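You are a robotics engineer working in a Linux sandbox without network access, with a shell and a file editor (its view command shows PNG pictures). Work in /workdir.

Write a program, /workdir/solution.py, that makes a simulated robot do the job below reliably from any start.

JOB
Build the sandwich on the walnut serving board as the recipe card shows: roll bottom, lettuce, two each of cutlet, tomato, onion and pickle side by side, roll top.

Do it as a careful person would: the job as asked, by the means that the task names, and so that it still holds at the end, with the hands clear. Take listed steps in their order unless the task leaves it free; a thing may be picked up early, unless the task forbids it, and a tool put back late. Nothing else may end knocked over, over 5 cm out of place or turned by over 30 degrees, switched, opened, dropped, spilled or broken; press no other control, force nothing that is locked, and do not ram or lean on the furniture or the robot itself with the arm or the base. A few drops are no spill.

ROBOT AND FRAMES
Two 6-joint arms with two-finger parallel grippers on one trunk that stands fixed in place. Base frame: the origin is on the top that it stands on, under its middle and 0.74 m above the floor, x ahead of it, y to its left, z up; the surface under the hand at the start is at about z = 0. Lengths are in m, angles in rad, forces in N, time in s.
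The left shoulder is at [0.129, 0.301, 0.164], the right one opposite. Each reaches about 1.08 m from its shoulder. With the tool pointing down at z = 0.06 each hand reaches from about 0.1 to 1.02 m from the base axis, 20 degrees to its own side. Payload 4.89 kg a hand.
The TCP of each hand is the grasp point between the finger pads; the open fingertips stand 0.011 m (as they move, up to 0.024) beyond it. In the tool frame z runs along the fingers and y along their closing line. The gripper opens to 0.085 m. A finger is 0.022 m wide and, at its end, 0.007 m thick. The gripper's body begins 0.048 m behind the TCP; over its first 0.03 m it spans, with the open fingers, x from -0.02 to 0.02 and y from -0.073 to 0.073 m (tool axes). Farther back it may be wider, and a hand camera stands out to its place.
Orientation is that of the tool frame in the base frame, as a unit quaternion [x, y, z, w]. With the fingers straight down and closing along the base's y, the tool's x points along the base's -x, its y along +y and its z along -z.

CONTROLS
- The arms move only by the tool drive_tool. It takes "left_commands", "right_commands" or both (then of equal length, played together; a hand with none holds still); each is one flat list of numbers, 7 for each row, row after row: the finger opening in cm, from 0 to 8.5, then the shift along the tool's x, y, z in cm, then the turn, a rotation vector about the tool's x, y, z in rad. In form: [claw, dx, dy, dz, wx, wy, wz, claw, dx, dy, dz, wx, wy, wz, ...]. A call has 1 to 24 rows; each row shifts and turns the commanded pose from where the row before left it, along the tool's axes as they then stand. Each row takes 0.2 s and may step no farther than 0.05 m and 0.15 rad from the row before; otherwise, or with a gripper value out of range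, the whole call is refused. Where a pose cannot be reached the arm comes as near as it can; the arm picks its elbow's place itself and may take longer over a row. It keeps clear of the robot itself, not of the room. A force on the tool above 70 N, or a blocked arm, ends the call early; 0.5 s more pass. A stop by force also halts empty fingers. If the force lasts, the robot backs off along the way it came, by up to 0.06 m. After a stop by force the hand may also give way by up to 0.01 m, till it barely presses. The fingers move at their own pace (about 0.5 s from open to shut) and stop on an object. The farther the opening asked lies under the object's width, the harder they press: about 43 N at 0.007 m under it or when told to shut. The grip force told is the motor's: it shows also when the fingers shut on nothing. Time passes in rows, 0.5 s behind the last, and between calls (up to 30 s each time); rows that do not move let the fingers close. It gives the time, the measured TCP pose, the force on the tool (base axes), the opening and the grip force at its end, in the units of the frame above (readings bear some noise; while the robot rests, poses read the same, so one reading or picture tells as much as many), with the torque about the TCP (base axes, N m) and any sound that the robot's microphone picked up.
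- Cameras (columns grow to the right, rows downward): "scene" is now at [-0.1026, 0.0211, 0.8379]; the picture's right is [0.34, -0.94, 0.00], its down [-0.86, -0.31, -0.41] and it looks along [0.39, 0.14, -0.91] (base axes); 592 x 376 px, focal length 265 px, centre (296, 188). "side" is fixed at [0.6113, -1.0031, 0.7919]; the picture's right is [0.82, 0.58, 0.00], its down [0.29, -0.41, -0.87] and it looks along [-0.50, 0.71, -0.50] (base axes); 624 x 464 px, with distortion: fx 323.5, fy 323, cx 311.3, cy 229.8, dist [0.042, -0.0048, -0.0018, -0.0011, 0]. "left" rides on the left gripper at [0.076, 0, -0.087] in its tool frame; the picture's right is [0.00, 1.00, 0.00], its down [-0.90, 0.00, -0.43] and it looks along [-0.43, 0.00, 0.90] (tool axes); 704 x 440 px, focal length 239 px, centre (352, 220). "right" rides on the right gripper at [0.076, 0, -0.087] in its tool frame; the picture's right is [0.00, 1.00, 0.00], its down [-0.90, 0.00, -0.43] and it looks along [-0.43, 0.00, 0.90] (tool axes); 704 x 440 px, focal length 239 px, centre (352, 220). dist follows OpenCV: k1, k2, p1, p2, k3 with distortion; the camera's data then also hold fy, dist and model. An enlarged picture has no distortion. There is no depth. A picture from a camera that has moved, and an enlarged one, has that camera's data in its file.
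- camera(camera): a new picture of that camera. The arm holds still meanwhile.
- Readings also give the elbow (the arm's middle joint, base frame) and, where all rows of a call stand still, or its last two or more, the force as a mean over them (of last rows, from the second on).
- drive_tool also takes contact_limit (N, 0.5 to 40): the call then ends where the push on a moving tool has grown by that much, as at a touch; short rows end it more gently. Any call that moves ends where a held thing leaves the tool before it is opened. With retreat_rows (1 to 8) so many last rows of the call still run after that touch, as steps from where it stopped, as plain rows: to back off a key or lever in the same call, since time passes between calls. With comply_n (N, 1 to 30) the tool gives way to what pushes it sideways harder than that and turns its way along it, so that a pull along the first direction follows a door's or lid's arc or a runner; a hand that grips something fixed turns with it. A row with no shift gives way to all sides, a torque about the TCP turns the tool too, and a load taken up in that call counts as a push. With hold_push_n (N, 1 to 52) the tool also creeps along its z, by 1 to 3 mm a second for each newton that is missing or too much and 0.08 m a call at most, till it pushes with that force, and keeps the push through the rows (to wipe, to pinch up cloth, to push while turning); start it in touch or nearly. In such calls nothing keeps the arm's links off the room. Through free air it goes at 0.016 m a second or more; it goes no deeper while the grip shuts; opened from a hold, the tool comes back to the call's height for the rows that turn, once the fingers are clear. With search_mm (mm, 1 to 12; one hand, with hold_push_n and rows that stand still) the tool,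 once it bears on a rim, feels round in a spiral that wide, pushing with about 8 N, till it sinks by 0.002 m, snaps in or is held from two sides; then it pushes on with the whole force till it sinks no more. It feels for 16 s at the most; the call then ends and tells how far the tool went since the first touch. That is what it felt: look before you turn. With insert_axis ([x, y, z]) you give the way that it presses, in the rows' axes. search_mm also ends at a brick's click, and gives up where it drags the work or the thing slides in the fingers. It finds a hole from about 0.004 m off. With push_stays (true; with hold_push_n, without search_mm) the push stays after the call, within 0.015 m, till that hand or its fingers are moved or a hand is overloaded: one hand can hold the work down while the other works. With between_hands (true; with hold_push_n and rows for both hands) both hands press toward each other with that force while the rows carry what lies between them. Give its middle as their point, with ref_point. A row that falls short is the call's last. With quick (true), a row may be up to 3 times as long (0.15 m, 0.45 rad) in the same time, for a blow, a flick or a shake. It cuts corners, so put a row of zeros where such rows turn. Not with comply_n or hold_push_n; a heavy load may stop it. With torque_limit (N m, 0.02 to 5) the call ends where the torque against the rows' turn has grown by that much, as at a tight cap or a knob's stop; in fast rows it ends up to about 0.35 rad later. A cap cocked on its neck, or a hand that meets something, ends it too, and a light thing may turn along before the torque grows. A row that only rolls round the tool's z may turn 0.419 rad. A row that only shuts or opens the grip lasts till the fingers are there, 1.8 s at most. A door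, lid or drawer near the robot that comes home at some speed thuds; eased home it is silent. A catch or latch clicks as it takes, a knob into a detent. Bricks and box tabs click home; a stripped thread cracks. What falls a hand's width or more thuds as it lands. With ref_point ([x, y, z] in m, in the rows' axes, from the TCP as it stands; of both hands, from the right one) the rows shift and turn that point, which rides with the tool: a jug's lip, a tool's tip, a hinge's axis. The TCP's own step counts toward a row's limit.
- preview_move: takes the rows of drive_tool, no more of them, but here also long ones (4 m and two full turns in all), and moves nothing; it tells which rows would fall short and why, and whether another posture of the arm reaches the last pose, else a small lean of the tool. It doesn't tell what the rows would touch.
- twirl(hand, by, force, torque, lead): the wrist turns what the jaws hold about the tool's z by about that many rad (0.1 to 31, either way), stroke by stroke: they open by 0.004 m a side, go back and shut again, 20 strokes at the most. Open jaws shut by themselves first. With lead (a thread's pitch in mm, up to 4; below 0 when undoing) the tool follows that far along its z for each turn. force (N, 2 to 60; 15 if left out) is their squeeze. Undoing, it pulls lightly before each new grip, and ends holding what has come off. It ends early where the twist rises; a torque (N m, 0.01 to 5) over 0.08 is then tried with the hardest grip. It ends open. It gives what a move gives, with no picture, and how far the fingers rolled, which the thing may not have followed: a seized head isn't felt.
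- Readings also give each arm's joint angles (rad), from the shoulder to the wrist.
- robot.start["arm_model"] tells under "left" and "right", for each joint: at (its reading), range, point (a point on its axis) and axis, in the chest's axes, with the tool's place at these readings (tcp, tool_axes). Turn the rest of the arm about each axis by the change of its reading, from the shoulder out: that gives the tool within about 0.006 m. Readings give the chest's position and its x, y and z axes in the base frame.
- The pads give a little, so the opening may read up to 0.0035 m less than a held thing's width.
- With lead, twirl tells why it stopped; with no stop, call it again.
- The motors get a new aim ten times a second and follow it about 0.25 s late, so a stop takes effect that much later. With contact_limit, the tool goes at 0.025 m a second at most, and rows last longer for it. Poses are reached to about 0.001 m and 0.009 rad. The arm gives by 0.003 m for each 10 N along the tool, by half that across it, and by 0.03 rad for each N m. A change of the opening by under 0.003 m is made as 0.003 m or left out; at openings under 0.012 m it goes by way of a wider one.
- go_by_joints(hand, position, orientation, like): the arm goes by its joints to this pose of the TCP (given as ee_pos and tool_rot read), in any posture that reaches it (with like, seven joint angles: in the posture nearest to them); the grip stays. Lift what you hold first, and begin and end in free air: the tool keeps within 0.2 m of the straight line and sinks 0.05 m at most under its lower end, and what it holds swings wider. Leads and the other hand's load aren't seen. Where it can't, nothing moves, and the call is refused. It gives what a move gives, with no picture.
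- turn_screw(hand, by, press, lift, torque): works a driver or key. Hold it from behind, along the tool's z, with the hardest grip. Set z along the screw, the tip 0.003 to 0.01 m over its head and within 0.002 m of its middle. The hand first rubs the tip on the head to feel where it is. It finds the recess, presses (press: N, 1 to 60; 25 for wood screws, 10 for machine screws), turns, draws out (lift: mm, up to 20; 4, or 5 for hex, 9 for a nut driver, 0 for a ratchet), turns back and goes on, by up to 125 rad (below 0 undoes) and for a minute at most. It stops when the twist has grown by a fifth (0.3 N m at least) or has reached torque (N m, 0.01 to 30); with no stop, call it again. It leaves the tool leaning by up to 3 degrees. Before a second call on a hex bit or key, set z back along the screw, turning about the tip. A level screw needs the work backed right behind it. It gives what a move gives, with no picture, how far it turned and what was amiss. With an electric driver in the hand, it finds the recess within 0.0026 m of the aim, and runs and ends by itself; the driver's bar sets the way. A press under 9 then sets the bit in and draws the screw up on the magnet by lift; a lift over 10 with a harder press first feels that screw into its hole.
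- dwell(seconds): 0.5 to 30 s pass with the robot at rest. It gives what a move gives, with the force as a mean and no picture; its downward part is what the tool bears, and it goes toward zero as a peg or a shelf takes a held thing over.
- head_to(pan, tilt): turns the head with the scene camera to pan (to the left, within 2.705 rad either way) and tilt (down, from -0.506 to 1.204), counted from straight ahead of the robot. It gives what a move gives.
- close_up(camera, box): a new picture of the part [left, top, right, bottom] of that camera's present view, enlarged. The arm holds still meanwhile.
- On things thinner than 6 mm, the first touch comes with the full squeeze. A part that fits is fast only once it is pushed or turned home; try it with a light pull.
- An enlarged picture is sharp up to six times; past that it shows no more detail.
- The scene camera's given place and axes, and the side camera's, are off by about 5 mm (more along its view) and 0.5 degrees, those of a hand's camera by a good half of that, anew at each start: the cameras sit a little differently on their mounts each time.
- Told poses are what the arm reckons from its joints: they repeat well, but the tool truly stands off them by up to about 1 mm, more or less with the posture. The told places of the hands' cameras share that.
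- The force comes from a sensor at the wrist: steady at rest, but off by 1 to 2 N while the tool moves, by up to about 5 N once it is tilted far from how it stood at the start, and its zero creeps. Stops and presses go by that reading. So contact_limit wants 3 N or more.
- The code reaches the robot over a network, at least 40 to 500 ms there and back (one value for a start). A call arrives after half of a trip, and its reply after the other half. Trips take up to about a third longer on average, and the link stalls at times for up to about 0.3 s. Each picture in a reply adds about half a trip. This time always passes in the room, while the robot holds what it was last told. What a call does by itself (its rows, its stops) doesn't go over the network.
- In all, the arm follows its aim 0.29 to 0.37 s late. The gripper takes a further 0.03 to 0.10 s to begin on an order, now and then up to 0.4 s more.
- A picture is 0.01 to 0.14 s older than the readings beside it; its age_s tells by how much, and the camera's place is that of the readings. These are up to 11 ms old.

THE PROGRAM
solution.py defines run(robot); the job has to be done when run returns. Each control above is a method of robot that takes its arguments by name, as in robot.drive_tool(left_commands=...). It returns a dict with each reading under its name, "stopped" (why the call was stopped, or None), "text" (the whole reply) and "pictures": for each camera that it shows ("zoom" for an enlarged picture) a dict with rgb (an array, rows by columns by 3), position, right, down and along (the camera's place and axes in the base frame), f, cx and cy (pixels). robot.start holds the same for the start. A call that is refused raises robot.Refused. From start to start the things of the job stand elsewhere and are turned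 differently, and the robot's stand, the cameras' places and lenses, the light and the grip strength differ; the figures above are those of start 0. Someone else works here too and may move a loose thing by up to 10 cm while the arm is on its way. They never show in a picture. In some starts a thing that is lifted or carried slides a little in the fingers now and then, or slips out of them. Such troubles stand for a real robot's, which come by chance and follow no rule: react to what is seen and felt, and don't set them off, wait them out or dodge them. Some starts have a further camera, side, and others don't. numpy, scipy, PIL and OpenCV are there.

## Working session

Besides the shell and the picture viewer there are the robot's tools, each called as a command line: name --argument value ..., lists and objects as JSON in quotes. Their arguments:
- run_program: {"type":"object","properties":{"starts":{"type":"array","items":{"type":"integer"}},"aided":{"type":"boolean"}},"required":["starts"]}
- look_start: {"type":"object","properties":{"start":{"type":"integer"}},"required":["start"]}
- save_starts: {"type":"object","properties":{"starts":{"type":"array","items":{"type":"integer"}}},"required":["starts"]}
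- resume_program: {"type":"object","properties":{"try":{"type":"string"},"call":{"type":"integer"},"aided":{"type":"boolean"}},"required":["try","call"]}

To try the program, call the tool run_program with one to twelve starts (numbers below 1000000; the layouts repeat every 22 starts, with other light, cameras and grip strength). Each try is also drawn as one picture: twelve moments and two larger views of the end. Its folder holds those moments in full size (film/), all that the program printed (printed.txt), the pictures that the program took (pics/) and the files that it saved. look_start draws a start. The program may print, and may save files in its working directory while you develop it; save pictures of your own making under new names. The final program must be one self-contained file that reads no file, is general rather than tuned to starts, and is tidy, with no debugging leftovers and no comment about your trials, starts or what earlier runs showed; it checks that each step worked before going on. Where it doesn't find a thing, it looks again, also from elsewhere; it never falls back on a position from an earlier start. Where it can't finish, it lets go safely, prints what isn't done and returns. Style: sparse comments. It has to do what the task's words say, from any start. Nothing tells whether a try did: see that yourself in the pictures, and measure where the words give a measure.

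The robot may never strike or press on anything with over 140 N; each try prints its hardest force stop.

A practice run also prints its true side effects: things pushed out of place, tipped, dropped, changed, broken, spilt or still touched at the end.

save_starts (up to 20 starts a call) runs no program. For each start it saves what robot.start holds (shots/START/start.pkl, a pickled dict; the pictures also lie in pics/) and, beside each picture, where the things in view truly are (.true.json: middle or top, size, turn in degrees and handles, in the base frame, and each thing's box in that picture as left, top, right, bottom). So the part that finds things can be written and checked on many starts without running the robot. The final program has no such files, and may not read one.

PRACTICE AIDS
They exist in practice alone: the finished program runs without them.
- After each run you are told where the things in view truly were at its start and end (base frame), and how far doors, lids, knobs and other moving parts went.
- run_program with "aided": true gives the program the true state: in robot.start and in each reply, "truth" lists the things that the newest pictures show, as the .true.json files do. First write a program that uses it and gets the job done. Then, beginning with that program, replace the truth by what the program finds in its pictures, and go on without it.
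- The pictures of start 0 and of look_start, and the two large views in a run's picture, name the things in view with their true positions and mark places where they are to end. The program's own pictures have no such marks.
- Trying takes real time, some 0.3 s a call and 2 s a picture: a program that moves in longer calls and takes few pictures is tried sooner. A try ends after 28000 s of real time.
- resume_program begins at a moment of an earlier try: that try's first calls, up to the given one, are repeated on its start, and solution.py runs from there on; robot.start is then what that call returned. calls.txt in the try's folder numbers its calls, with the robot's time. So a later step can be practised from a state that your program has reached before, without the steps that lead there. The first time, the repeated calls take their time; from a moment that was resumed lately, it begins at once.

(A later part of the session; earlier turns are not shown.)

```bash
cd /workdir && cat src/f_cook.py
```

```text
class Cook:
    """Builds the sandwich layer by layer, checking each piece in pictures before it takes the next."""

    def __init__(self, robot):
        self.arms = [Arm(robot, "left"), Arm(robot, "right")]
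        self.card = self.board = None
        self.axis = level(0, 0, 0)      # the sandwich in the board's frame
        self.layers = []                # the kinds of the finished layers
        self.filled = []                # the places taken in the layer being laid
        self.laid = set()               # the places of that layer where a piece was let go
        self.tried = []                 # the grasps that failed in that layer
        self.sightings = []
        self.hemmed_in = False          # whether something kept the fingers from the last piece
        self.setbacks = self.doubts = 0

    @property
    def height(self):
        return BOARD.height + sum(kind.height for kind in self.layers)

    def slot(self, kind, offset):
        place = self.board.pose @ self.axis @ level(offset, 0, 0)
        return Piece(kind, place.at_height(self.height + kind.height / 2))

    def stack(self):
        """Corner points of a hull round the sandwich so far."""
        top = self.height + max([piece.kind.height for piece in self.filled], default=0.0)
        corners = [box((-0.095, 0.095), (-0.04, 0.04), (BOARD.height, min(top, 0.04))), box((-0.09, 0.09), (-0.03, 0.03), [top])]
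        return (self.board.pose @ self.axis).at_height(0).apply(np.vstack(corners))

    def from_stack(self, points):
        """How far the points lie beside and above the sandwich."""
        local = np.abs((self.board.pose @ self.axis).inverse().apply(points)[:, :2]) - [0.095, 0.04]
        return np.linalg.norm(np.maximum(local, 0), axis=1), points[:, 2] - self.stack()[:, 2].max()

    # Moving

    def is_clear(self, pose, opening, margin=0.012):
        bulk = pose.apply(hand_bulk(opening))
        if self.board and np.max(self.from_stack(bulk), axis=0).min() < margin:
            return False
        points = np.vstack([bulk, pose.apply(tip_corners(opening))])
        return bulk[:, 2].min() > 0.028 and (self.card is None or self.card.gap(points) > margin)

    def floor(self, arm, xy):
        """The least height at which the hand may travel over this place."""
        if self.board is None:
            return 0.36 if self.card is None else 0.16
        hang, radius = 0.035, 0.08
        if arm.load:
            hang += arm.load.kind.sag
            radius = max(radius, arm.load.kind.length / 2 + 0.02)
        beside, above = self.from_stack(np.array([[*xy, 0.0]]))
        return hang + max(0.042 if arm.load else 0.06, 0.008 - above[0] - 0.5 * max(0.0, beside[0] - radius))

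    def route(self, arm, goal, beyond=()):
        """A way to the goal that the arm can go and that clears the card, or None."""
        def floor(xy):
            return self.floor(arm, xy)

        middle = Pose(np.array([0.33, (arm.pose.p[1] + goal.p[1]) / 2, max(arm.pose.p[2], goal.p[2])]), goal.R)
        plans = [([], [arm.pose, goal]), ([], [arm.pose, middle, goal])]
        if self.is_tight(arm.pose):
            back = self.way_back(arm)
            plans.append((back, [back[-1], goal]))
        for lead, stops in plans:
            way = lead + [pose for a, b in zip(stops, stops[1:]) for pose in arm.sweep(a, b, floor)]
            if self.clears_card(arm, way) and arm.reaches(way + list(beyond)):
                return way
        return None

    def is_tight(self, pose):
        """Whether the hand is close to the robot's mast or to an arm's base."""
        return min(apart(pose.p, place) for place in [(0, 0)] + [arm.base for arm in self.arms]) < 0.28

    def way_back(self, arm):
        """The way by which the hand came into a tight place, backwards."""
        way = []
        for pose in arm.trail[::-1]:
            pose = pose.at_height(max(pose.p[2], self.floor(arm, pose.p[:2])))
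            if not way or not pose.is_near(way[-1], 0.04, 0.2):
                way.append(pose)
            if len(way) > 8 or not self.is_tight(pose):
                break
        return way

    def clears_card(self, arm, way):
        if self.card is None:
            return True
        points = np.vstack([hand_bulk(arm.opening), tip_corners(arm.opening)] + ([arm.load.points] if arm.load else []))
        least = min(0.012, self.card.gap(arm.pose.apply(points)) - 0.002)
        return all(self.card.gap(pose.apply(points)) > least for pose in arm.rows(way, 0.1))

    def go(self, arm, goal):
        way = self.route(arm, goal)
        if way is None:
            raise Trouble(f"the {arm.side} arm has no way to where it is needed")
        self.travel(arm, way)

    @staticmethod
    def travel(arm, way):
        stop = arm.follow(way)
        if stop:
            raise Trouble(f"the {arm.side} arm was stopped: {stop}")

    def park(self, arm, ahead=False):
        """Puts the arm aside, or high ahead of its base, which turns its shoulder the other way."""
        goal = hand_down(0.40, 0.286 * arm.sign, 0.64) if ahead else hand_down(0.16, 0.76 * arm.sign, 0.36, 1.2 * arm.sign)
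        if np.linalg.norm(arm.pose.p - goal.p) < 0.01:
            return
        other = self.other(arm)
        if arm is not self.arm and apart(other.pose.p, arm.base) < 0.45:
            xy = [0.33, 0.05 * other.sign]
            self.go(other, Pose(np.array([*xy, self.floor(other, xy)]), other.pose.R))
        self.go(arm, goal)

    def other(self, arm):
        return self.arms[arm is self.arms[0]]

    def use(self, arm, other_ahead=False):
        self.park(self.other(arm), other_ahead)
        self.arm = arm
        return arm

    def parkings(self, arm, point):
        """Whether to park the other arm ahead: first not, then so, where its shoulder may be in the way."""
        return (False, True) if apart(point, self.other(arm).base) < 0.35 else (False,)

    def arms_for(self, point):
        """The arms in the order in which they suit this place; the one at work has a head start."""
        return sorted(self.arms, key=lambda arm: apart(point, arm.base) - 0.25 * (arm is self.arm))

    # Looking

    def surveys(self, arms):
        """Pictures of the whole table, then of the corners that the arms hide in those."""
        for x, y, z, yaw in ((0.27, 0.33, 0.45, 0.0), (0.20, 0.13, 0.30, -1.0), (0.37, 0.42, 0.28, 0.0), (0.28, 0.66, 0.32, 0.8)):
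            for arm in arms:
                goal = hand_down(x, y * arm.sign, z, yaw * arm.sign)
                if self.card is None and z < 0.4:
                    goal = goal.at_height(0.4)
                way = self.route(self.use(arm), goal)
                if way:
                    self.travel(arm, way)
                    yield arm.look()

    def remember(self, piece):
        known = [old for old in self.sightings if old.kind is piece.kind and apart(old.pose.p, piece.pose.p) < 0.03]
        if piece.score > 0.45 and all(piece.score > old.score for old in known):
            self.sightings = [old for old in self.sightings if old not in known] + [piece]

    def note(self, view):
        """Remembers the loose food that a picture of the table shows."""
        without = [self.card.points] + ([self.stack()] if self.layers else [])
        for kind in FOODS:
            if kind not in self.layers:
                for piece in spot(view, kind, 0.7 * kind.height + 0.005, TABLE, without):
                    self.remember(piece)

    def look_pair(self, piece, enlarge=True):
        """Two pictures of the piece from a little apart; from another side after each doubt."""
        height = 0.19 if piece.kind is BOARD else 0.13
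        for arm in self.arms_for(piece.pose.p):
            out = piece.pose.p[:2] - self.use(arm).base
            inward = np.arcsin(np.clip((0.26 - np.linalg.norm(out)) / (height + WRIST_TO_TCP), 0.0, 0.5))
            swings = np.roll([0.0, 0.6, -0.6, 1.2, -1.2], -self.doubts)
            for pitch, swing in product((inward, inward + 0.2 if inward else -0.3), swings):
                about = level(*piece.pose.p, np.arctan2(out[1], out[0]) + swing) @ leaning(0, pitch)
                first, second = sorted((about @ hand_down(0.04, side, height) for side in (-0.045, 0.045)),
                                       key=lambda pose: apart(pose.p, arm.pose.p))
                if all(arm.strain(pose) < np.inf and self.is_clear(pose, FULL_OPENING) for pose in (first, second)):
                    way = self.route(arm, first, [second])
                    if way:
                        views = []
                        for leg in (way, [second]):
                            self.travel(arm, leg)
                            views.append(arm.look(piece if enlarge else None))
                        return views
        raise Trouble(f"neither arm can get a look at the {piece.kind.name}")

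    def look_past_glare(self, piece, views):
        """A further picture from round about the piece, away from the first of the views, which has the worst glare."""
        arm = self.arm
        about = Pose(piece.pose.p, views[-1].tool.R @ DOWN)
        poses = [about @ leaning(roll, pitch) @ about.inverse() @ view.tool
                 for view in views for roll, pitch in ((0.4, 0), (-0.4, 0), (0, 0.4), (0, -0.4))]
        for pose in sorted(poses, key=lambda pose: pose.tilt / 8 - np.linalg.norm(pose.p - views[0].tool.p)):
            if (min(np.linalg.norm(pose.p - view.tool.p) for view in views) > 0.045 and pose.tilt < 0.7
                    and arm.strain(pose) < np.inf and self.is_clear(pose, FULL_OPENING)):
                way = self.route(arm, pose)
                if way:
                    self.travel(arm, way)
                    return arm.look(piece)
        return None

    def inspect(self, guess, without):
        """The exact pose of the piece near the guess, or None, and the two pictures that show it best."""
        def clarity(view):
            return found[view].score if found[view] else 0.0

        found = {view: spot_near(view, guess, without) for view in self.look_pair(guess)}
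        views = sorted(found, key=clarity)
        while guess.kind.is_round and len(views) < 4 and found[views[-1]] and clarity(views[-2]) < 0.7:
            view = self.look_past_glare(found[views[-1]], views)
            if view is None:
                break
            found[view] = spot_near(view, guess, without)
            views = sorted(found, key=clarity)
        views = views[-2:]
        return measure([found[view] for view in views], views, without) if found[views[0]] else None, views

    def get_bearings(self):
        for arm in self.arms:
            self.park(arm)
        views = []
        for view in self.surveys(self.arms[::-1]):
            views.append(view)
            self.card = find_card(views) if len(views) > 1 else None
            if self.card:
                break
        else:
            raise Trouble("the recipe card wasn't found")
        for view in views:
            self.note(view)
        self.find_board(views[::-1])

    def find_board(self, views=()):
        for view in chain(views, self.surveys(self.arms_for(self.arm.pose.p))):
            for guess in spot(view, BOARD, 0.012, TABLE, [self.card.points]):
                board, _ = self.inspect(guess, [self.card.points])
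                if board:
                    turned = self.board is not None and abs(wrap(board.pose.yaw - self.board.pose.yaw)) > np.pi / 2
                    self.board = replace(board, pose=board.pose @ level(0, 0, 0, np.pi * turned))
                    return
        raise Trouble("the serving board wasn't found")

    def see_board(self, views, without=()):
        """The board as these pictures show it, or None if it isn't where it was."""
        board = fit_outline(self.board, views, [0.005, 0.005, 0, 0, 0, 0.03], [self.stack(), *without])
        return board if board.score > 0.6 else None

    def find(self, kind):
        """A loose piece of this kind, measured from close by, and the pictures of it. Strays on the board come first."""
        for view in chain([None], self.surveys(self.arms_for(self.arm.pose.p))):
            if view:
                self.note(view)
            for guess in sorted((piece for piece in self.sightings if piece.kind is kind), reverse=True,
                                key=lambda piece: piece.score + self.board.covers(piece.pose.p, 0.02)):
                self.sightings.remove(guess)
                piece, views = self.inspect(guess, [self.card.points] + [piece.points for piece in self.filled])
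                if piece:
                    return piece, views
                self.doubts += 1
        raise Trouble(f"no loose {kind.name} was found")

    # Handling

    def effort(self, arm, grasp, slot):
        """How ill a grasp suits this arm, which is to carry the piece to the slot."""
        tried = sum(grasp.pose.is_near(old.pose, 0.03, 0.7) for old in self.tried)
        crowded = sum(max(0.0, 0.35 - apart(point, self.other(arm).base)) for point in (grasp.pose.p, slot.pose.p))
        return grasp.cost + arm.strain(grasp.pose) + 0.4 * tried + 0.6 * (arm is not self.arm) + 8 * crowded

    def approach(self, piece, options, back, slot):
        """Brings a hand to so far back from the best of the grasps that an arm can reach with room to spare."""
        options = [grasp for grasp in options if self.is_clear(grasp.pose, grasp.opening, 0.006)]
        efforts = {arm: {grasp: self.effort(arm, grasp, slot) for grasp in options} for arm in self.arms}
        arms = sorted(self.arms, key=lambda arm: min(efforts[arm].values(), default=0.0))
        for limit, arm in product((3.0, 10.0), arms):
            choice = sorted((grasp for grasp in options if efforts[arm][grasp] < limit), key=efforts[arm].get)
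            toward = np.append(self.other(arm).base - piece.pose.p[:2], 0.0)
            room = [yawed(side) @ toward * 0.006 / np.linalg.norm(toward) + UP * z for side, z in ((1, 0), (-1, 0), (-1, 0.07), (1, 0.07))]
            for other_ahead, grasp in product(self.parkings(arm, piece.pose.p), choice[:int(7 * limit)]):
                way = self.route(self.use(arm, other_ahead), grasp.pose.shifted(back), [grasp.pose.shifted(by) for by in room])
                if way:
                    arm.opening = grasp.opening
                    self.travel(arm, way)
                    return arm, grasp
        raise Trouble(f"neither arm reaches the {piece.kind.name}")

    def pick(self, piece, views, slot):
        kind, normal = piece.kind, piece.pose.R[:, 2]
        arm, grasp = self.approach(piece, grasps(piece, views), normal * (kind.height + 0.014 + max(0.0, -kind.tips)), slot)
        self.tried.append(grasp)
        freedom = [0.002, 0.002, 0, 0, 0, 0.0 if kind.is_round else 0.02]
        seen = fit_outline(piece, [arm.look()], freedom, reaches=(0.008, 0.004, 0.003))
        if seen.score < 0.4 or seen.miss(piece) > 0.006:
            raise Trouble(f"the {kind.name} is no longer where it was")
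        goal = seen.pose @ piece.pose.inverse() @ grasp.pose
        self.travel(arm, [goal.shifted(normal * ((arm.pose.p - goal.p) @ normal - 0.006))])
        short = arm.feel_down(goal)
        if short is not None:
            if short > 0.004:
                self.hemmed_in = True
                raise Trouble(f"a finger met something beside the {kind.name}")
            self.travel(arm, [arm.pose.shifted(normal * 0.002)])
        arm.grip(kind)
        self.lift(arm, seen)

    def gather(self, leaf, slot):
        """Takes a leaf that lies too flat for its edges to be gripped by pushing it together into a fold."""
        options = [Grasp(leaf.pose @ hand_down(0, 0, fingertip(FULL_OPENING) - 0.005, flip), FULL_OPENING, 0.0)
                   for flip in (0, np.pi)]
        arm, grasp = self.approach(leaf, options, UP * 0.015, slot)
        if not 0.002 < (arm.feel_down(grasp.pose) or 0.0) < 0.008:
            self.hemmed_in = True
            raise Trouble(f"the fingers found no footing beside the {leaf.kind.name}")
        arm.slide_shut(0.019)
        self.lift(arm, leaf)

    def lift(self, arm, piece):
        arm.load = replace(piece, pose=arm.pose.inverse() @ piece.pose)
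        arm.taken_at = arm.pose
        self.carry(arm, [arm.pose.shifted(piece.pose.R[:, 2] * (0.02 + piece.kind.sag))], 0.05)

    def shove(self, piece, views, slot):
        """Pushes a piece gently away from what it leans on or lies against."""
        arm, start = self.approach(piece, shoves(piece, views), UP * (0.03 + piece.kind.height), slot)
        self.tried.append(start)
        self.travel(arm, [start.pose.shifted(UP * 0.024)])
        shift = (piece.pose.p - start.pose.apply([0, 0, fingertip(start.opening)])) * [1, 1, 0]
        shift *= SHOVE / np.linalg.norm(shift)
        if (arm.feel_down(start.pose) or 0.0) < 0.004 or piece.kind is LETTUCE:
            arm.follow([arm.pose.shifted(shift)], 0.02, contact_limit=4.0)
            arm.follow([arm.pose.shifted(-0.1 * shift)], 0.05)
        self.release(arm)
        self.remember(replace(piece, pose=piece.pose.shifted(0.7 * shift)))

    def carry(self, arm, way, speed=0.12):
        stop = arm.follow(way, speed)
        if stop or arm.grip_force < 0.25 * arm.load.kind.hold:
            self.check_load(arm)
        return not stop

    def check_load(self, arm):
        """Finds the held piece in a picture. Returns that picture."""
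        kind, view = arm.load.kind, arm.look()
        held = replace(arm.load, pose=view.tool @ arm.load.pose)
        between = view.share(kind.looks)[view.covered([held.pose.apply(kind.surface * [0.5, 0.6, 1])])]
        if arm.grip_force < 0.25 * kind.hold or (kind is LETTUCE and np.mean(between > 0.5) < 0.2):
            arm.load = None
            raise Trouble(f"the {kind.name} slipped from the fingers")
        if kind is not LETTUCE:
            freedom = [0.003, 0.003, 0.001, 0.03, 0.03, 0.0] if kind.is_round else [0.005, 0.001, 0.001, 0.02, 0.05, 0.02]
            held = fit_outline(held, [view], freedom)
            if held.score > 0.5:
                arm.load = replace(held, pose=view.tool.inverse() @ held.pose)
        return view

    def hand_for(self, arm, place):
        """The hand's pose that sets its load down on the place, with the fingertips above what is beneath."""
        pose = place @ arm.load.pose.inverse()
        lowest = pose.apply(tip_corners(arm.opening))[:, 2].min()
        return pose.shifted(UP * max(0.001, self.height + 0.0015 - lowest))

    def way_to_slot(self, arm, offset):
        """A way that carries the load to over its place, and the turn that the load has there."""
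        kind = arm.load.kind
        slot = self.slot(kind, offset).pose
        spins = np.linspace(0, 2 * np.pi, 16 if kind.is_round else 2, endpoint=False)
        goals = [(spin, self.hand_for(arm, slot @ level(0, 0, 0, spin))) for spin in spins]
        goals.sort(key=lambda goal: arm.strain(goal[1]) + 0.1 * abs(arm.attitude(goal[1])[0] - arm.attitude(arm.pose)[0])
                   + 0.4 * abs(goal[1].R[:, 1] @ slot.R[:, 0]))
        for other_ahead, (spin, goal) in product(self.parkings(arm, slot.p), goals):
            if arm.strain(goal) < np.inf and self.is_clear(goal, kind.width + 0.016, 0.003):
                way = self.route(self.use(arm, other_ahead), goal.shifted(UP * (0.018 + kind.sag)), [goal])
                if way:
                    return way, spin
        raise Trouble(f"the {arm.side} arm can't bring the {kind.name} to its place")

    def bring(self, arm, offset):
        for _ in range(3):
            way, spin = self.way_to_slot(arm, offset)
            if self.carry(arm, way):
                return spin
        raise Trouble(f"the {arm.side} arm was stopped on its way to the board")

    def place(self, offset):
        arm = self.arm
        kind = arm.load.kind
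        spin = self.bring(arm, offset)
        view = self.check_load(arm)
        if not self.see_board([view], [view.tool.apply(arm.load.points)]):
            raise Trouble("the board is no longer where it was")
        goal = self.hand_for(arm, self.slot(kind, offset).pose @ level(0, 0, 0, spin))
        self.carry(arm, [goal.shifted(UP * (0.014 + kind.sag))], 0.05)
        arm.feel_down(goal)
        self.release(arm)
        self.laid.add(offset)
        self.tried = []

    def release(self, arm):
        if arm.load:
            arm.set_opening(arm.load.kind.width + 0.016)
            arm.load = None
        elif arm.opening < FULL_OPENING:
            arm.set_opening(arm.opening + 0.01)
        arm.follow([arm.pose.shifted(UP * 0.04)], 0.08)
        arm.opening = FULL_OPENING

    def let_go(self):
        """Puts a piece that is still held back where it was taken, and lifts the hand clear."""
        arm = self.arm
        if arm.load:
            way = self.route(arm, arm.taken_at.shifted(UP * 0.02))
            if way and not arm.follow(way, 0.12):
                arm.feel_down(arm.taken_at)
            else:
                arm.feel_down(arm.pose.at_height(arm.taken_at.p[2]))
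        self.release(arm)

    # Building

    def lies_well(self, piece, offset):
        slot = self.slot(piece.kind, offset)
        play = piece.kind.play * min(2.0, 1 + 0.25 * self.setbacks)
        return piece.score > 0.5 and piece.miss(slot) < play and abs(piece.pose.p[2] - slot.pose.p[2]) < 0.006

    def check_layer(self, kind, offsets):
        """Looks at the sandwich. Returns the places of this layer that are still to be filled."""
        views = self.look_pair(self.slot(kind, 0.0), enlarge=False)
        board = self.see_board(views)
        if board:
            self.board = board
        else:
            self.find_board()
            views = self.look_pair(self.slot(kind, 0.0), enlarge=False)
        self.filled, empty = [], []
        for offset in offsets:
            piece = fit_outline(self.slot(kind, offset), views, [0.01, 0.01, 0.005, 0.1, 0.1, 0.0 if kind.is_round else 0.1])
            if self.lies_well(piece, offset) and any(is_its_colour(piece, view) for view in views):
                self.filled.append(piece)
            else:
                empty.append(offset)
        plan = Plan.round_about(self.board.pose.p, 0.2)
        without = [self.card.points] + [piece.points for piece in self.filled]
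        for view, z in product(views, (self.height, BOARD.height)) if empty else ():
            for piece in spot(view, kind, z + kind.height / 2, plan, without):
                if self.board.covers(piece.pose.p, 0.02):
                    self.remember(piece)
        for offset in self.laid.intersection(empty):
            self.remember(replace(self.slot(kind, offset), score=1.0))
        self.laid.difference_update(empty)
        return empty

    def lay(self, kind, offsets):
        empty, self.setbacks, self.doubts = list(offsets), 0, 0
        while empty:
            if self.setbacks > 7:
                raise Trouble(f"the {kind.name} couldn't be laid")
            piece, views = self.find(kind)
            offset = min(empty, key=lambda offset: apart(self.slot(kind, offset).pose.p, piece.pose.p))
            if self.lies_well(piece, offset):
                self.filled.append(piece)
                self.laid.add(offset)
                empty.remove(offset)
                continue
            slot = self.slot(kind, offset)
            try:
                if self.hemmed_in or (not kind.is_round and abs(piece.pose.R[2, 1]) > 0.24 and self.setbacks % 3 < 2):
                    self.setbacks, self.hemmed_in = self.setbacks + 1, False
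                    self.shove(piece, views, slot)
                    continue
                if kind is LETTUCE and piece.pose.p[2] < 0.015:
                    self.gather(piece, slot)
                else:
                    self.pick(piece, views, slot)
                self.place(offset)
            except Trouble as trouble:
                print(f"Trying again: {trouble}.")
                self.let_go()
                self.remember(piece)
            before, empty = empty, self.check_layer(kind, offsets)
            if len(empty) >= len(before):
                self.setbacks += 1
                self.doubts += 1
        if kind is ROLL_BOTTOM:
            roll = self.board.pose.inverse() @ self.filled[0].pose
            self.axis = level(*roll.p[:2], 0, roll.yaw)
        self.layers.append(kind)
        self.filled, self.laid = [], set()

    def build(self):
        self.get_bearings()
        for kind, offsets in RECIPE:
            self.lay(kind, offsets)

    def stand_back(self):
        if self.arm.load:
            self.let_go()
        for arm in self.arms_for(self.arm.pose.p):
            self.park(arm)


def run(robot):
    cook = Cook(robot)
    for step in (cook.build, cook.stand_back):
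        try:
            step()
        except (Trouble, robot.Refused) as trouble:
            print(f"Stopped: {trouble}.")
    missing = [kind.name for kind, _ in RECIPE if kind not in cook.layers]
    print("Not done: " + ", ".join(missing) + "." if missing else "The sandwich is built.")
```

```bash
cd /workdir && cat src/d_arm.py src/e_grasp.py
```

```text
class Arm:
    """One arm with its gripper and its camera."""

    def __init__(self, robot, side):
        self.robot, self.side = robot, side
        self.sign = 1 if side == "left" else -1
        self.base = np.array(robot.start["arm_model"][side]["point"][0][:2])
        self.opening = FULL_OPENING
        self.read(robot.start)
        self.seat = self.pose.inverse() @ told_place(robot.start["pictures"][side])
        self.mount_errors = []
        self.gain = np.ones(3, np.float32)
        self.load = self.taken_at = None
        self.trail = [self.pose]

    def read(self, reply):
        side = self.side
        self.pose = Pose(np.array(reply[side + "_ee_pos"]), Rotation.from_quat(reply[side + "_tool_rot"]).as_matrix())
        self.width = reply[side + "_gripper_width"]
        self.grip_force = reply[side + "_grasp_force"]

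    def look(self, focus=None):
        """A picture, enlarged round the piece in focus if that is small."""
        picture = self.robot.camera(camera=self.side)["pictures"][self.side]
        gain = table_gain(picture["rgb"])
        self.gain = self.gain if gain is None else gain
        if self.opening == FULL_OPENING and len(self.mount_errors) < 9:
            self.mount_errors.append(mount_error(View(picture, self.seat, np.zeros(3), self.width, self.gain)))
        setting = (self.seat, np.median(self.mount_errors, axis=0), self.width, self.gain)
        view = View(picture, *setting)
        if focus is None:
            return view
        size = np.array(view.grey.shape[::-1])
        half = size / size[1] * (focus.kind.length / 2 + 0.045) * view.scale(focus.pose.p)
        if half[1] > 0.35 * size[1]:
            return view
        middle = np.clip(view.project(focus.pose.p), half, size - half)
        reply = self.robot.close_up(camera=self.side, box=[float(edge) for edge in (*(middle - half), *(middle + half))])
        return View(reply["pictures"]["zoom"], *setting)

    def wrist_place(self, pose):
        return (pose.p - WRIST_TO_TCP * pose.R[:, 2])[:2] - self.base

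    def attitude(self, pose):
        """The hand's yaw, unwound to lie within half a turn of the arm's heading, and its lean in that frame."""
        dx, dy = self.wrist_place(pose)
        heading = np.arctan2(dy, dx) + self.sign * np.arcsin(min(1.0, WRIST_OFFSET / np.hypot(dx, dy)))
        lean = lean_of(-pose.R[:, 2])
        yaw = heading + wrap(Pose(pose.p, turn(-lean) @ pose.R @ DOWN).yaw - heading)
        return yaw, yawed(-yaw) @ lean, yaw - heading

    def strain(self, pose):
        """How awkward the pose is for the arm; infinite where it is surely out of reach."""
        radius, twist = np.linalg.norm(self.wrist_place(pose)), abs(self.attitude(pose)[2])
        if not 0.23 < radius < 0.93 or twist > 2.85:
            return np.inf
        return 0.1 * twist + 15 * max(0.0, 0.28 - radius) + 8 * max(0.0, radius - 0.86)

    def sweep(self, start, end, floor):
        """Poses from start to end that take the wrist round the front of the arm's base, no lower than floor(xy)."""
        (yaw0, lean0, _), (yaw1, lean1, _) = self.attitude(start), self.attitude(end)
        keep_out = 0.31 if apart(start.p, end.p) > 0.12 or abs(yaw1 - yaw0) > 0.3 else 0.0
        x, y = np.linspace(*(xy * max(1.0, keep_out / np.linalg.norm(xy)) for xy in map(self.wrist_place, (start, end))), 60).T
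        x = np.where(np.abs(y) < keep_out, np.maximum(x, np.sqrt(np.abs(keep_out ** 2 - y ** 2))), x)
        marks = np.concatenate([[0], np.cumsum(np.hypot(np.diff(x), np.diff(y)))])
        poses = [start.at_height(max(start.p[2], floor(start.p[:2])))]
        for s in np.linspace(0, 1, 1 + int(np.clip(max(marks[-1] / 0.06, abs(yaw1 - yaw0) / 0.5), 1, 6))):
            R = yawed((1 - s) * yaw0 + s * yaw1) @ turn((1 - s) * lean0 + s * lean1) @ DOWN
            xy = self.base + [np.interp(s * marks[-1], marks, values) for values in (x, y)] + WRIST_TO_TCP * R[:2, 2]
            poses.append(Pose(np.array([*xy, max((1 - s) * start.p[2] + s * end.p[2], floor(xy))]), R))
        poses += [end.at_height(max(end.p[2], floor(end.p[:2]))), end]
        return [b for a, b in zip([start] + poses, poses) if b is end or not a.is_near(b, 1e-4, 1e-3)]

    def commands(self, poses):
        rows, last = [], self.pose
        for pose in poses:
            step = last.inverse() @ pose
            rows += [self.opening * 100, *(step.p * 100), *turn_of(step.R)]
            last = pose
        return {self.side + "_commands": [float(value) for value in rows]}

    def reaches(self, poses):
        try:
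            reply = self.robot.preview_move(**self.commands(poses))
        except self.robot.Refused:
            return False
        return "fall short" not in reply["text"]

    def rows(self, poses, speed):
        """The way through the poses in even steps, eased in and out."""
        poses = [self.pose] + list(poses)
        steps = [a.inverse() @ b for a, b in zip(poses, poses[1:])]
        costs = [max(np.linalg.norm(s.p) / (0.2 * speed), np.linalg.norm(turn_of(s.R)) / 0.13, 1e-6) for s in steps]
        marks = np.concatenate([[0], np.cumsum(costs)])
        pace = np.ones(int(np.ceil(marks[-1])) + 1)
        pace[[0, -1]] = 0.5
        rows = []
        for mark in np.cumsum(pace) / pace.sum() * marks[-1]:
            i = min(np.searchsorted(marks, mark), len(steps)) - 1
            s = (mark - marks[i]) / costs[i]
            rows.append(poses[i] @ Pose(steps[i].p * s, turn(turn_of(steps[i].R) * s)))
        return rows

    def follow(self, poses, speed=0.2, **options):
        """Drives through the poses. Returns why it stopped early, or None."""
        rows, lags = self.rows(poses, speed) + [poses[-1]], 0
        while rows:
            size = int(np.ceil(len(rows) / np.ceil(len(rows) / 24)))
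            reply = self.robot.drive_tool(**self.commands(rows[:size]), **options)
            self.read(reply)
            if reply["stopped"]:
                return reply["stopped"]
            if self.pose.is_near(rows[size - 1], 0.004, 0.02):
                rows = rows[size:]
                continue
            lags += 1
            if lags > 2:
                return "the arm fell short"
            passed = int(np.argmin([np.linalg.norm(row.p - self.pose.p) + 0.1 * np.linalg.norm(row.R - self.pose.R)
                                    for row in rows[:size]]))
            rows = self.rows(rows[passed:], speed)
        self.trail += poses
        return None

    def feel_down(self, goal):
        """Creeps to the goal. Returns how far from it something was touched, or None."""
        if self.follow([goal], 0.008, contact_limit=3.0):
            return np.linalg.norm(self.pose.p - goal.p)
        return None

    def set_opening(self, opening):
        self.opening = min(opening, FULL_OPENING)
        self.read(self.robot.drive_tool(**self.commands([self.pose])))

    def slide_shut(self, opening):
        """Closes the fingers with their tips sliding over what they stand on."""
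        openings, rows = np.linspace(self.opening, opening, 13), []
        for wide, narrow in zip(openings, openings[1:]):
            for rise in (fingertip(narrow) - fingertip(wide), 0.0):
                rows += [float(narrow * 100), 0.0, 0.0, float(-rise * 100), 0.0, 0.0, 0.0]
        self.opening = opening
        self.read(self.robot.drive_tool(**{self.side + "_commands": rows}, hold_push_n=4.0))

    def grip(self, kind):
        """Closes on a piece, and anew a little farther each time, till it is held lightly."""
        for more in np.linspace(0, 1, 4):
            if more:
                self.set_opening(kind.width + 0.004)
            self.set_opening(kind.width - kind.squeeze * (1 + more))
            if self.grip_force >= kind.hold:
                return
        raise Trouble(f"the fingers didn't get hold of the {kind.name}")


SHOVE = 0.048
PITCHES = np.radians([0, 8, -8, 16, -16, 24, -24, 32, -32])
COLOUR_HEIGHTS = {"white": 0.006, "other": 0.013, "walnut": 0.016, "crumb": 0.020, "crust": 0.026, "cutlet": 0.029,
                  "lettuce": 0.020, "tomato": 0.015, "onion": 0.015, "pickle": 0.015}


@dataclass(frozen=True, eq=False)
class Grasp:
    pose: Pose
    opening: float
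    cost: float


def clutter(frame, xs, ys, views):
    """The share of this patch of the frame's floor that higher things seem to take up."""
    points = frame.apply(box(np.linspace(*xs, 8), np.linspace(*ys, 8), [0.004]))
    higher = [name for name, height in COLOUR_HEIGHTS.items() if height > points[:, 2].mean() - 0.0015]
    return min(sum(sample(view.colours[name], view.project(points), 0.0).mean() for name in higher) for view in views)


def crowding(frame, kind, opening, views):
    """How little room the open fingers have beside a piece's underside."""
    out = np.array([kind.width / 2 + 0.004, opening / 2 + FINGER_THICKNESS + 0.006])
    return 4 * max(clutter(frame, (-0.014, 0.014), side * out, views) for side in (-1, 1))


def grasps(piece, views):
    """Ways to take the piece across its width, with the hand pitched or not."""
    kind = piece.kind
    closed = kind.width - kind.squeeze
    for spin in np.linspace(0, 2 * np.pi, 24 if kind.is_round else 2, endpoint=False):
        frame = piece.pose @ level(0, 0, -kind.height / 2, spin)
        openings = [min(kind.width + spare, FULL_OPENING) for spare in (0.016, 0.009)]
        cost, opening = min((crowding(frame, kind, opening, views) + extra, opening)
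                            for opening, extra in zip(openings, (0.0, 0.5)))
        for pitch in PITCHES:
            slope, depth = max(np.tan(abs(pitch)), 1e-6), 0.35 * kind.height
            pad_middle = (min(depth / slope, 2 * FINGER_HALF_WIDTH / np.cos(pitch) - depth * slope) - depth * slope) / 2
            tip = [-np.sign(pitch) * (FINGER_HALF_WIDTH * np.cos(pitch) - pad_middle), 0,
                   kind.tips + FINGER_HALF_WIDTH * abs(np.sin(pitch))]
            pose = frame @ Pose(np.array(tip), turn([0, pitch, 0]) @ DOWN) @ level(0, 0, -fingertip(closed))
            lowest = pose.apply(np.vstack([tip_corners(opening), tip_corners(closed)]))[:, 2].min()
            lift = max(0.0, 0.001 - lowest) / frame.R[2, 2]
            yield Grasp(pose.shifted(frame.R[:, 2] * lift), opening, cost + 150 * lift + 3 * abs(pitch))


def shoves(piece, views):
    """Places from which the nearly shut fingers can push the piece, or drag a leaf, to free ground."""
    opening, ground = 0.014, max(0.0, piece.points[:, 2].min())
    for spin in np.linspace(0, 2 * np.pi, 12 if piece.kind.is_round else 4, endpoint=False):
        frame = level(*piece.pose.p[:2], ground, piece.pose.yaw + spin)
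        half_x, half_y, _ = np.abs(frame.inverse().apply(piece.points)).max(axis=0)
        behind = clutter(frame, (-half_x - 0.03, -half_x - 0.004), (-0.017, 0.017), views)
        ahead = clutter(frame, (half_x + 0.004, half_x + SHOVE), (-half_y - 0.01, half_y + 0.01), views)
        x, z, cost = (-0.01, -0.01, 1 - behind) if piece.kind is LETTUCE else (-half_x - 0.017, 0.003, 6 * behind)
        for flip, pitch in product((0, np.pi), PITCHES[:5]):
            tip = level(x, 0, z + FINGER_HALF_WIDTH * abs(np.sin(pitch)), flip) @ leaning(0, pitch)
            pose = frame @ tip @ hand_down(0, 0, fingertip(opening))
            yield Grasp(pose, opening, cost + 3 * ahead + 3 * abs(pitch))
```

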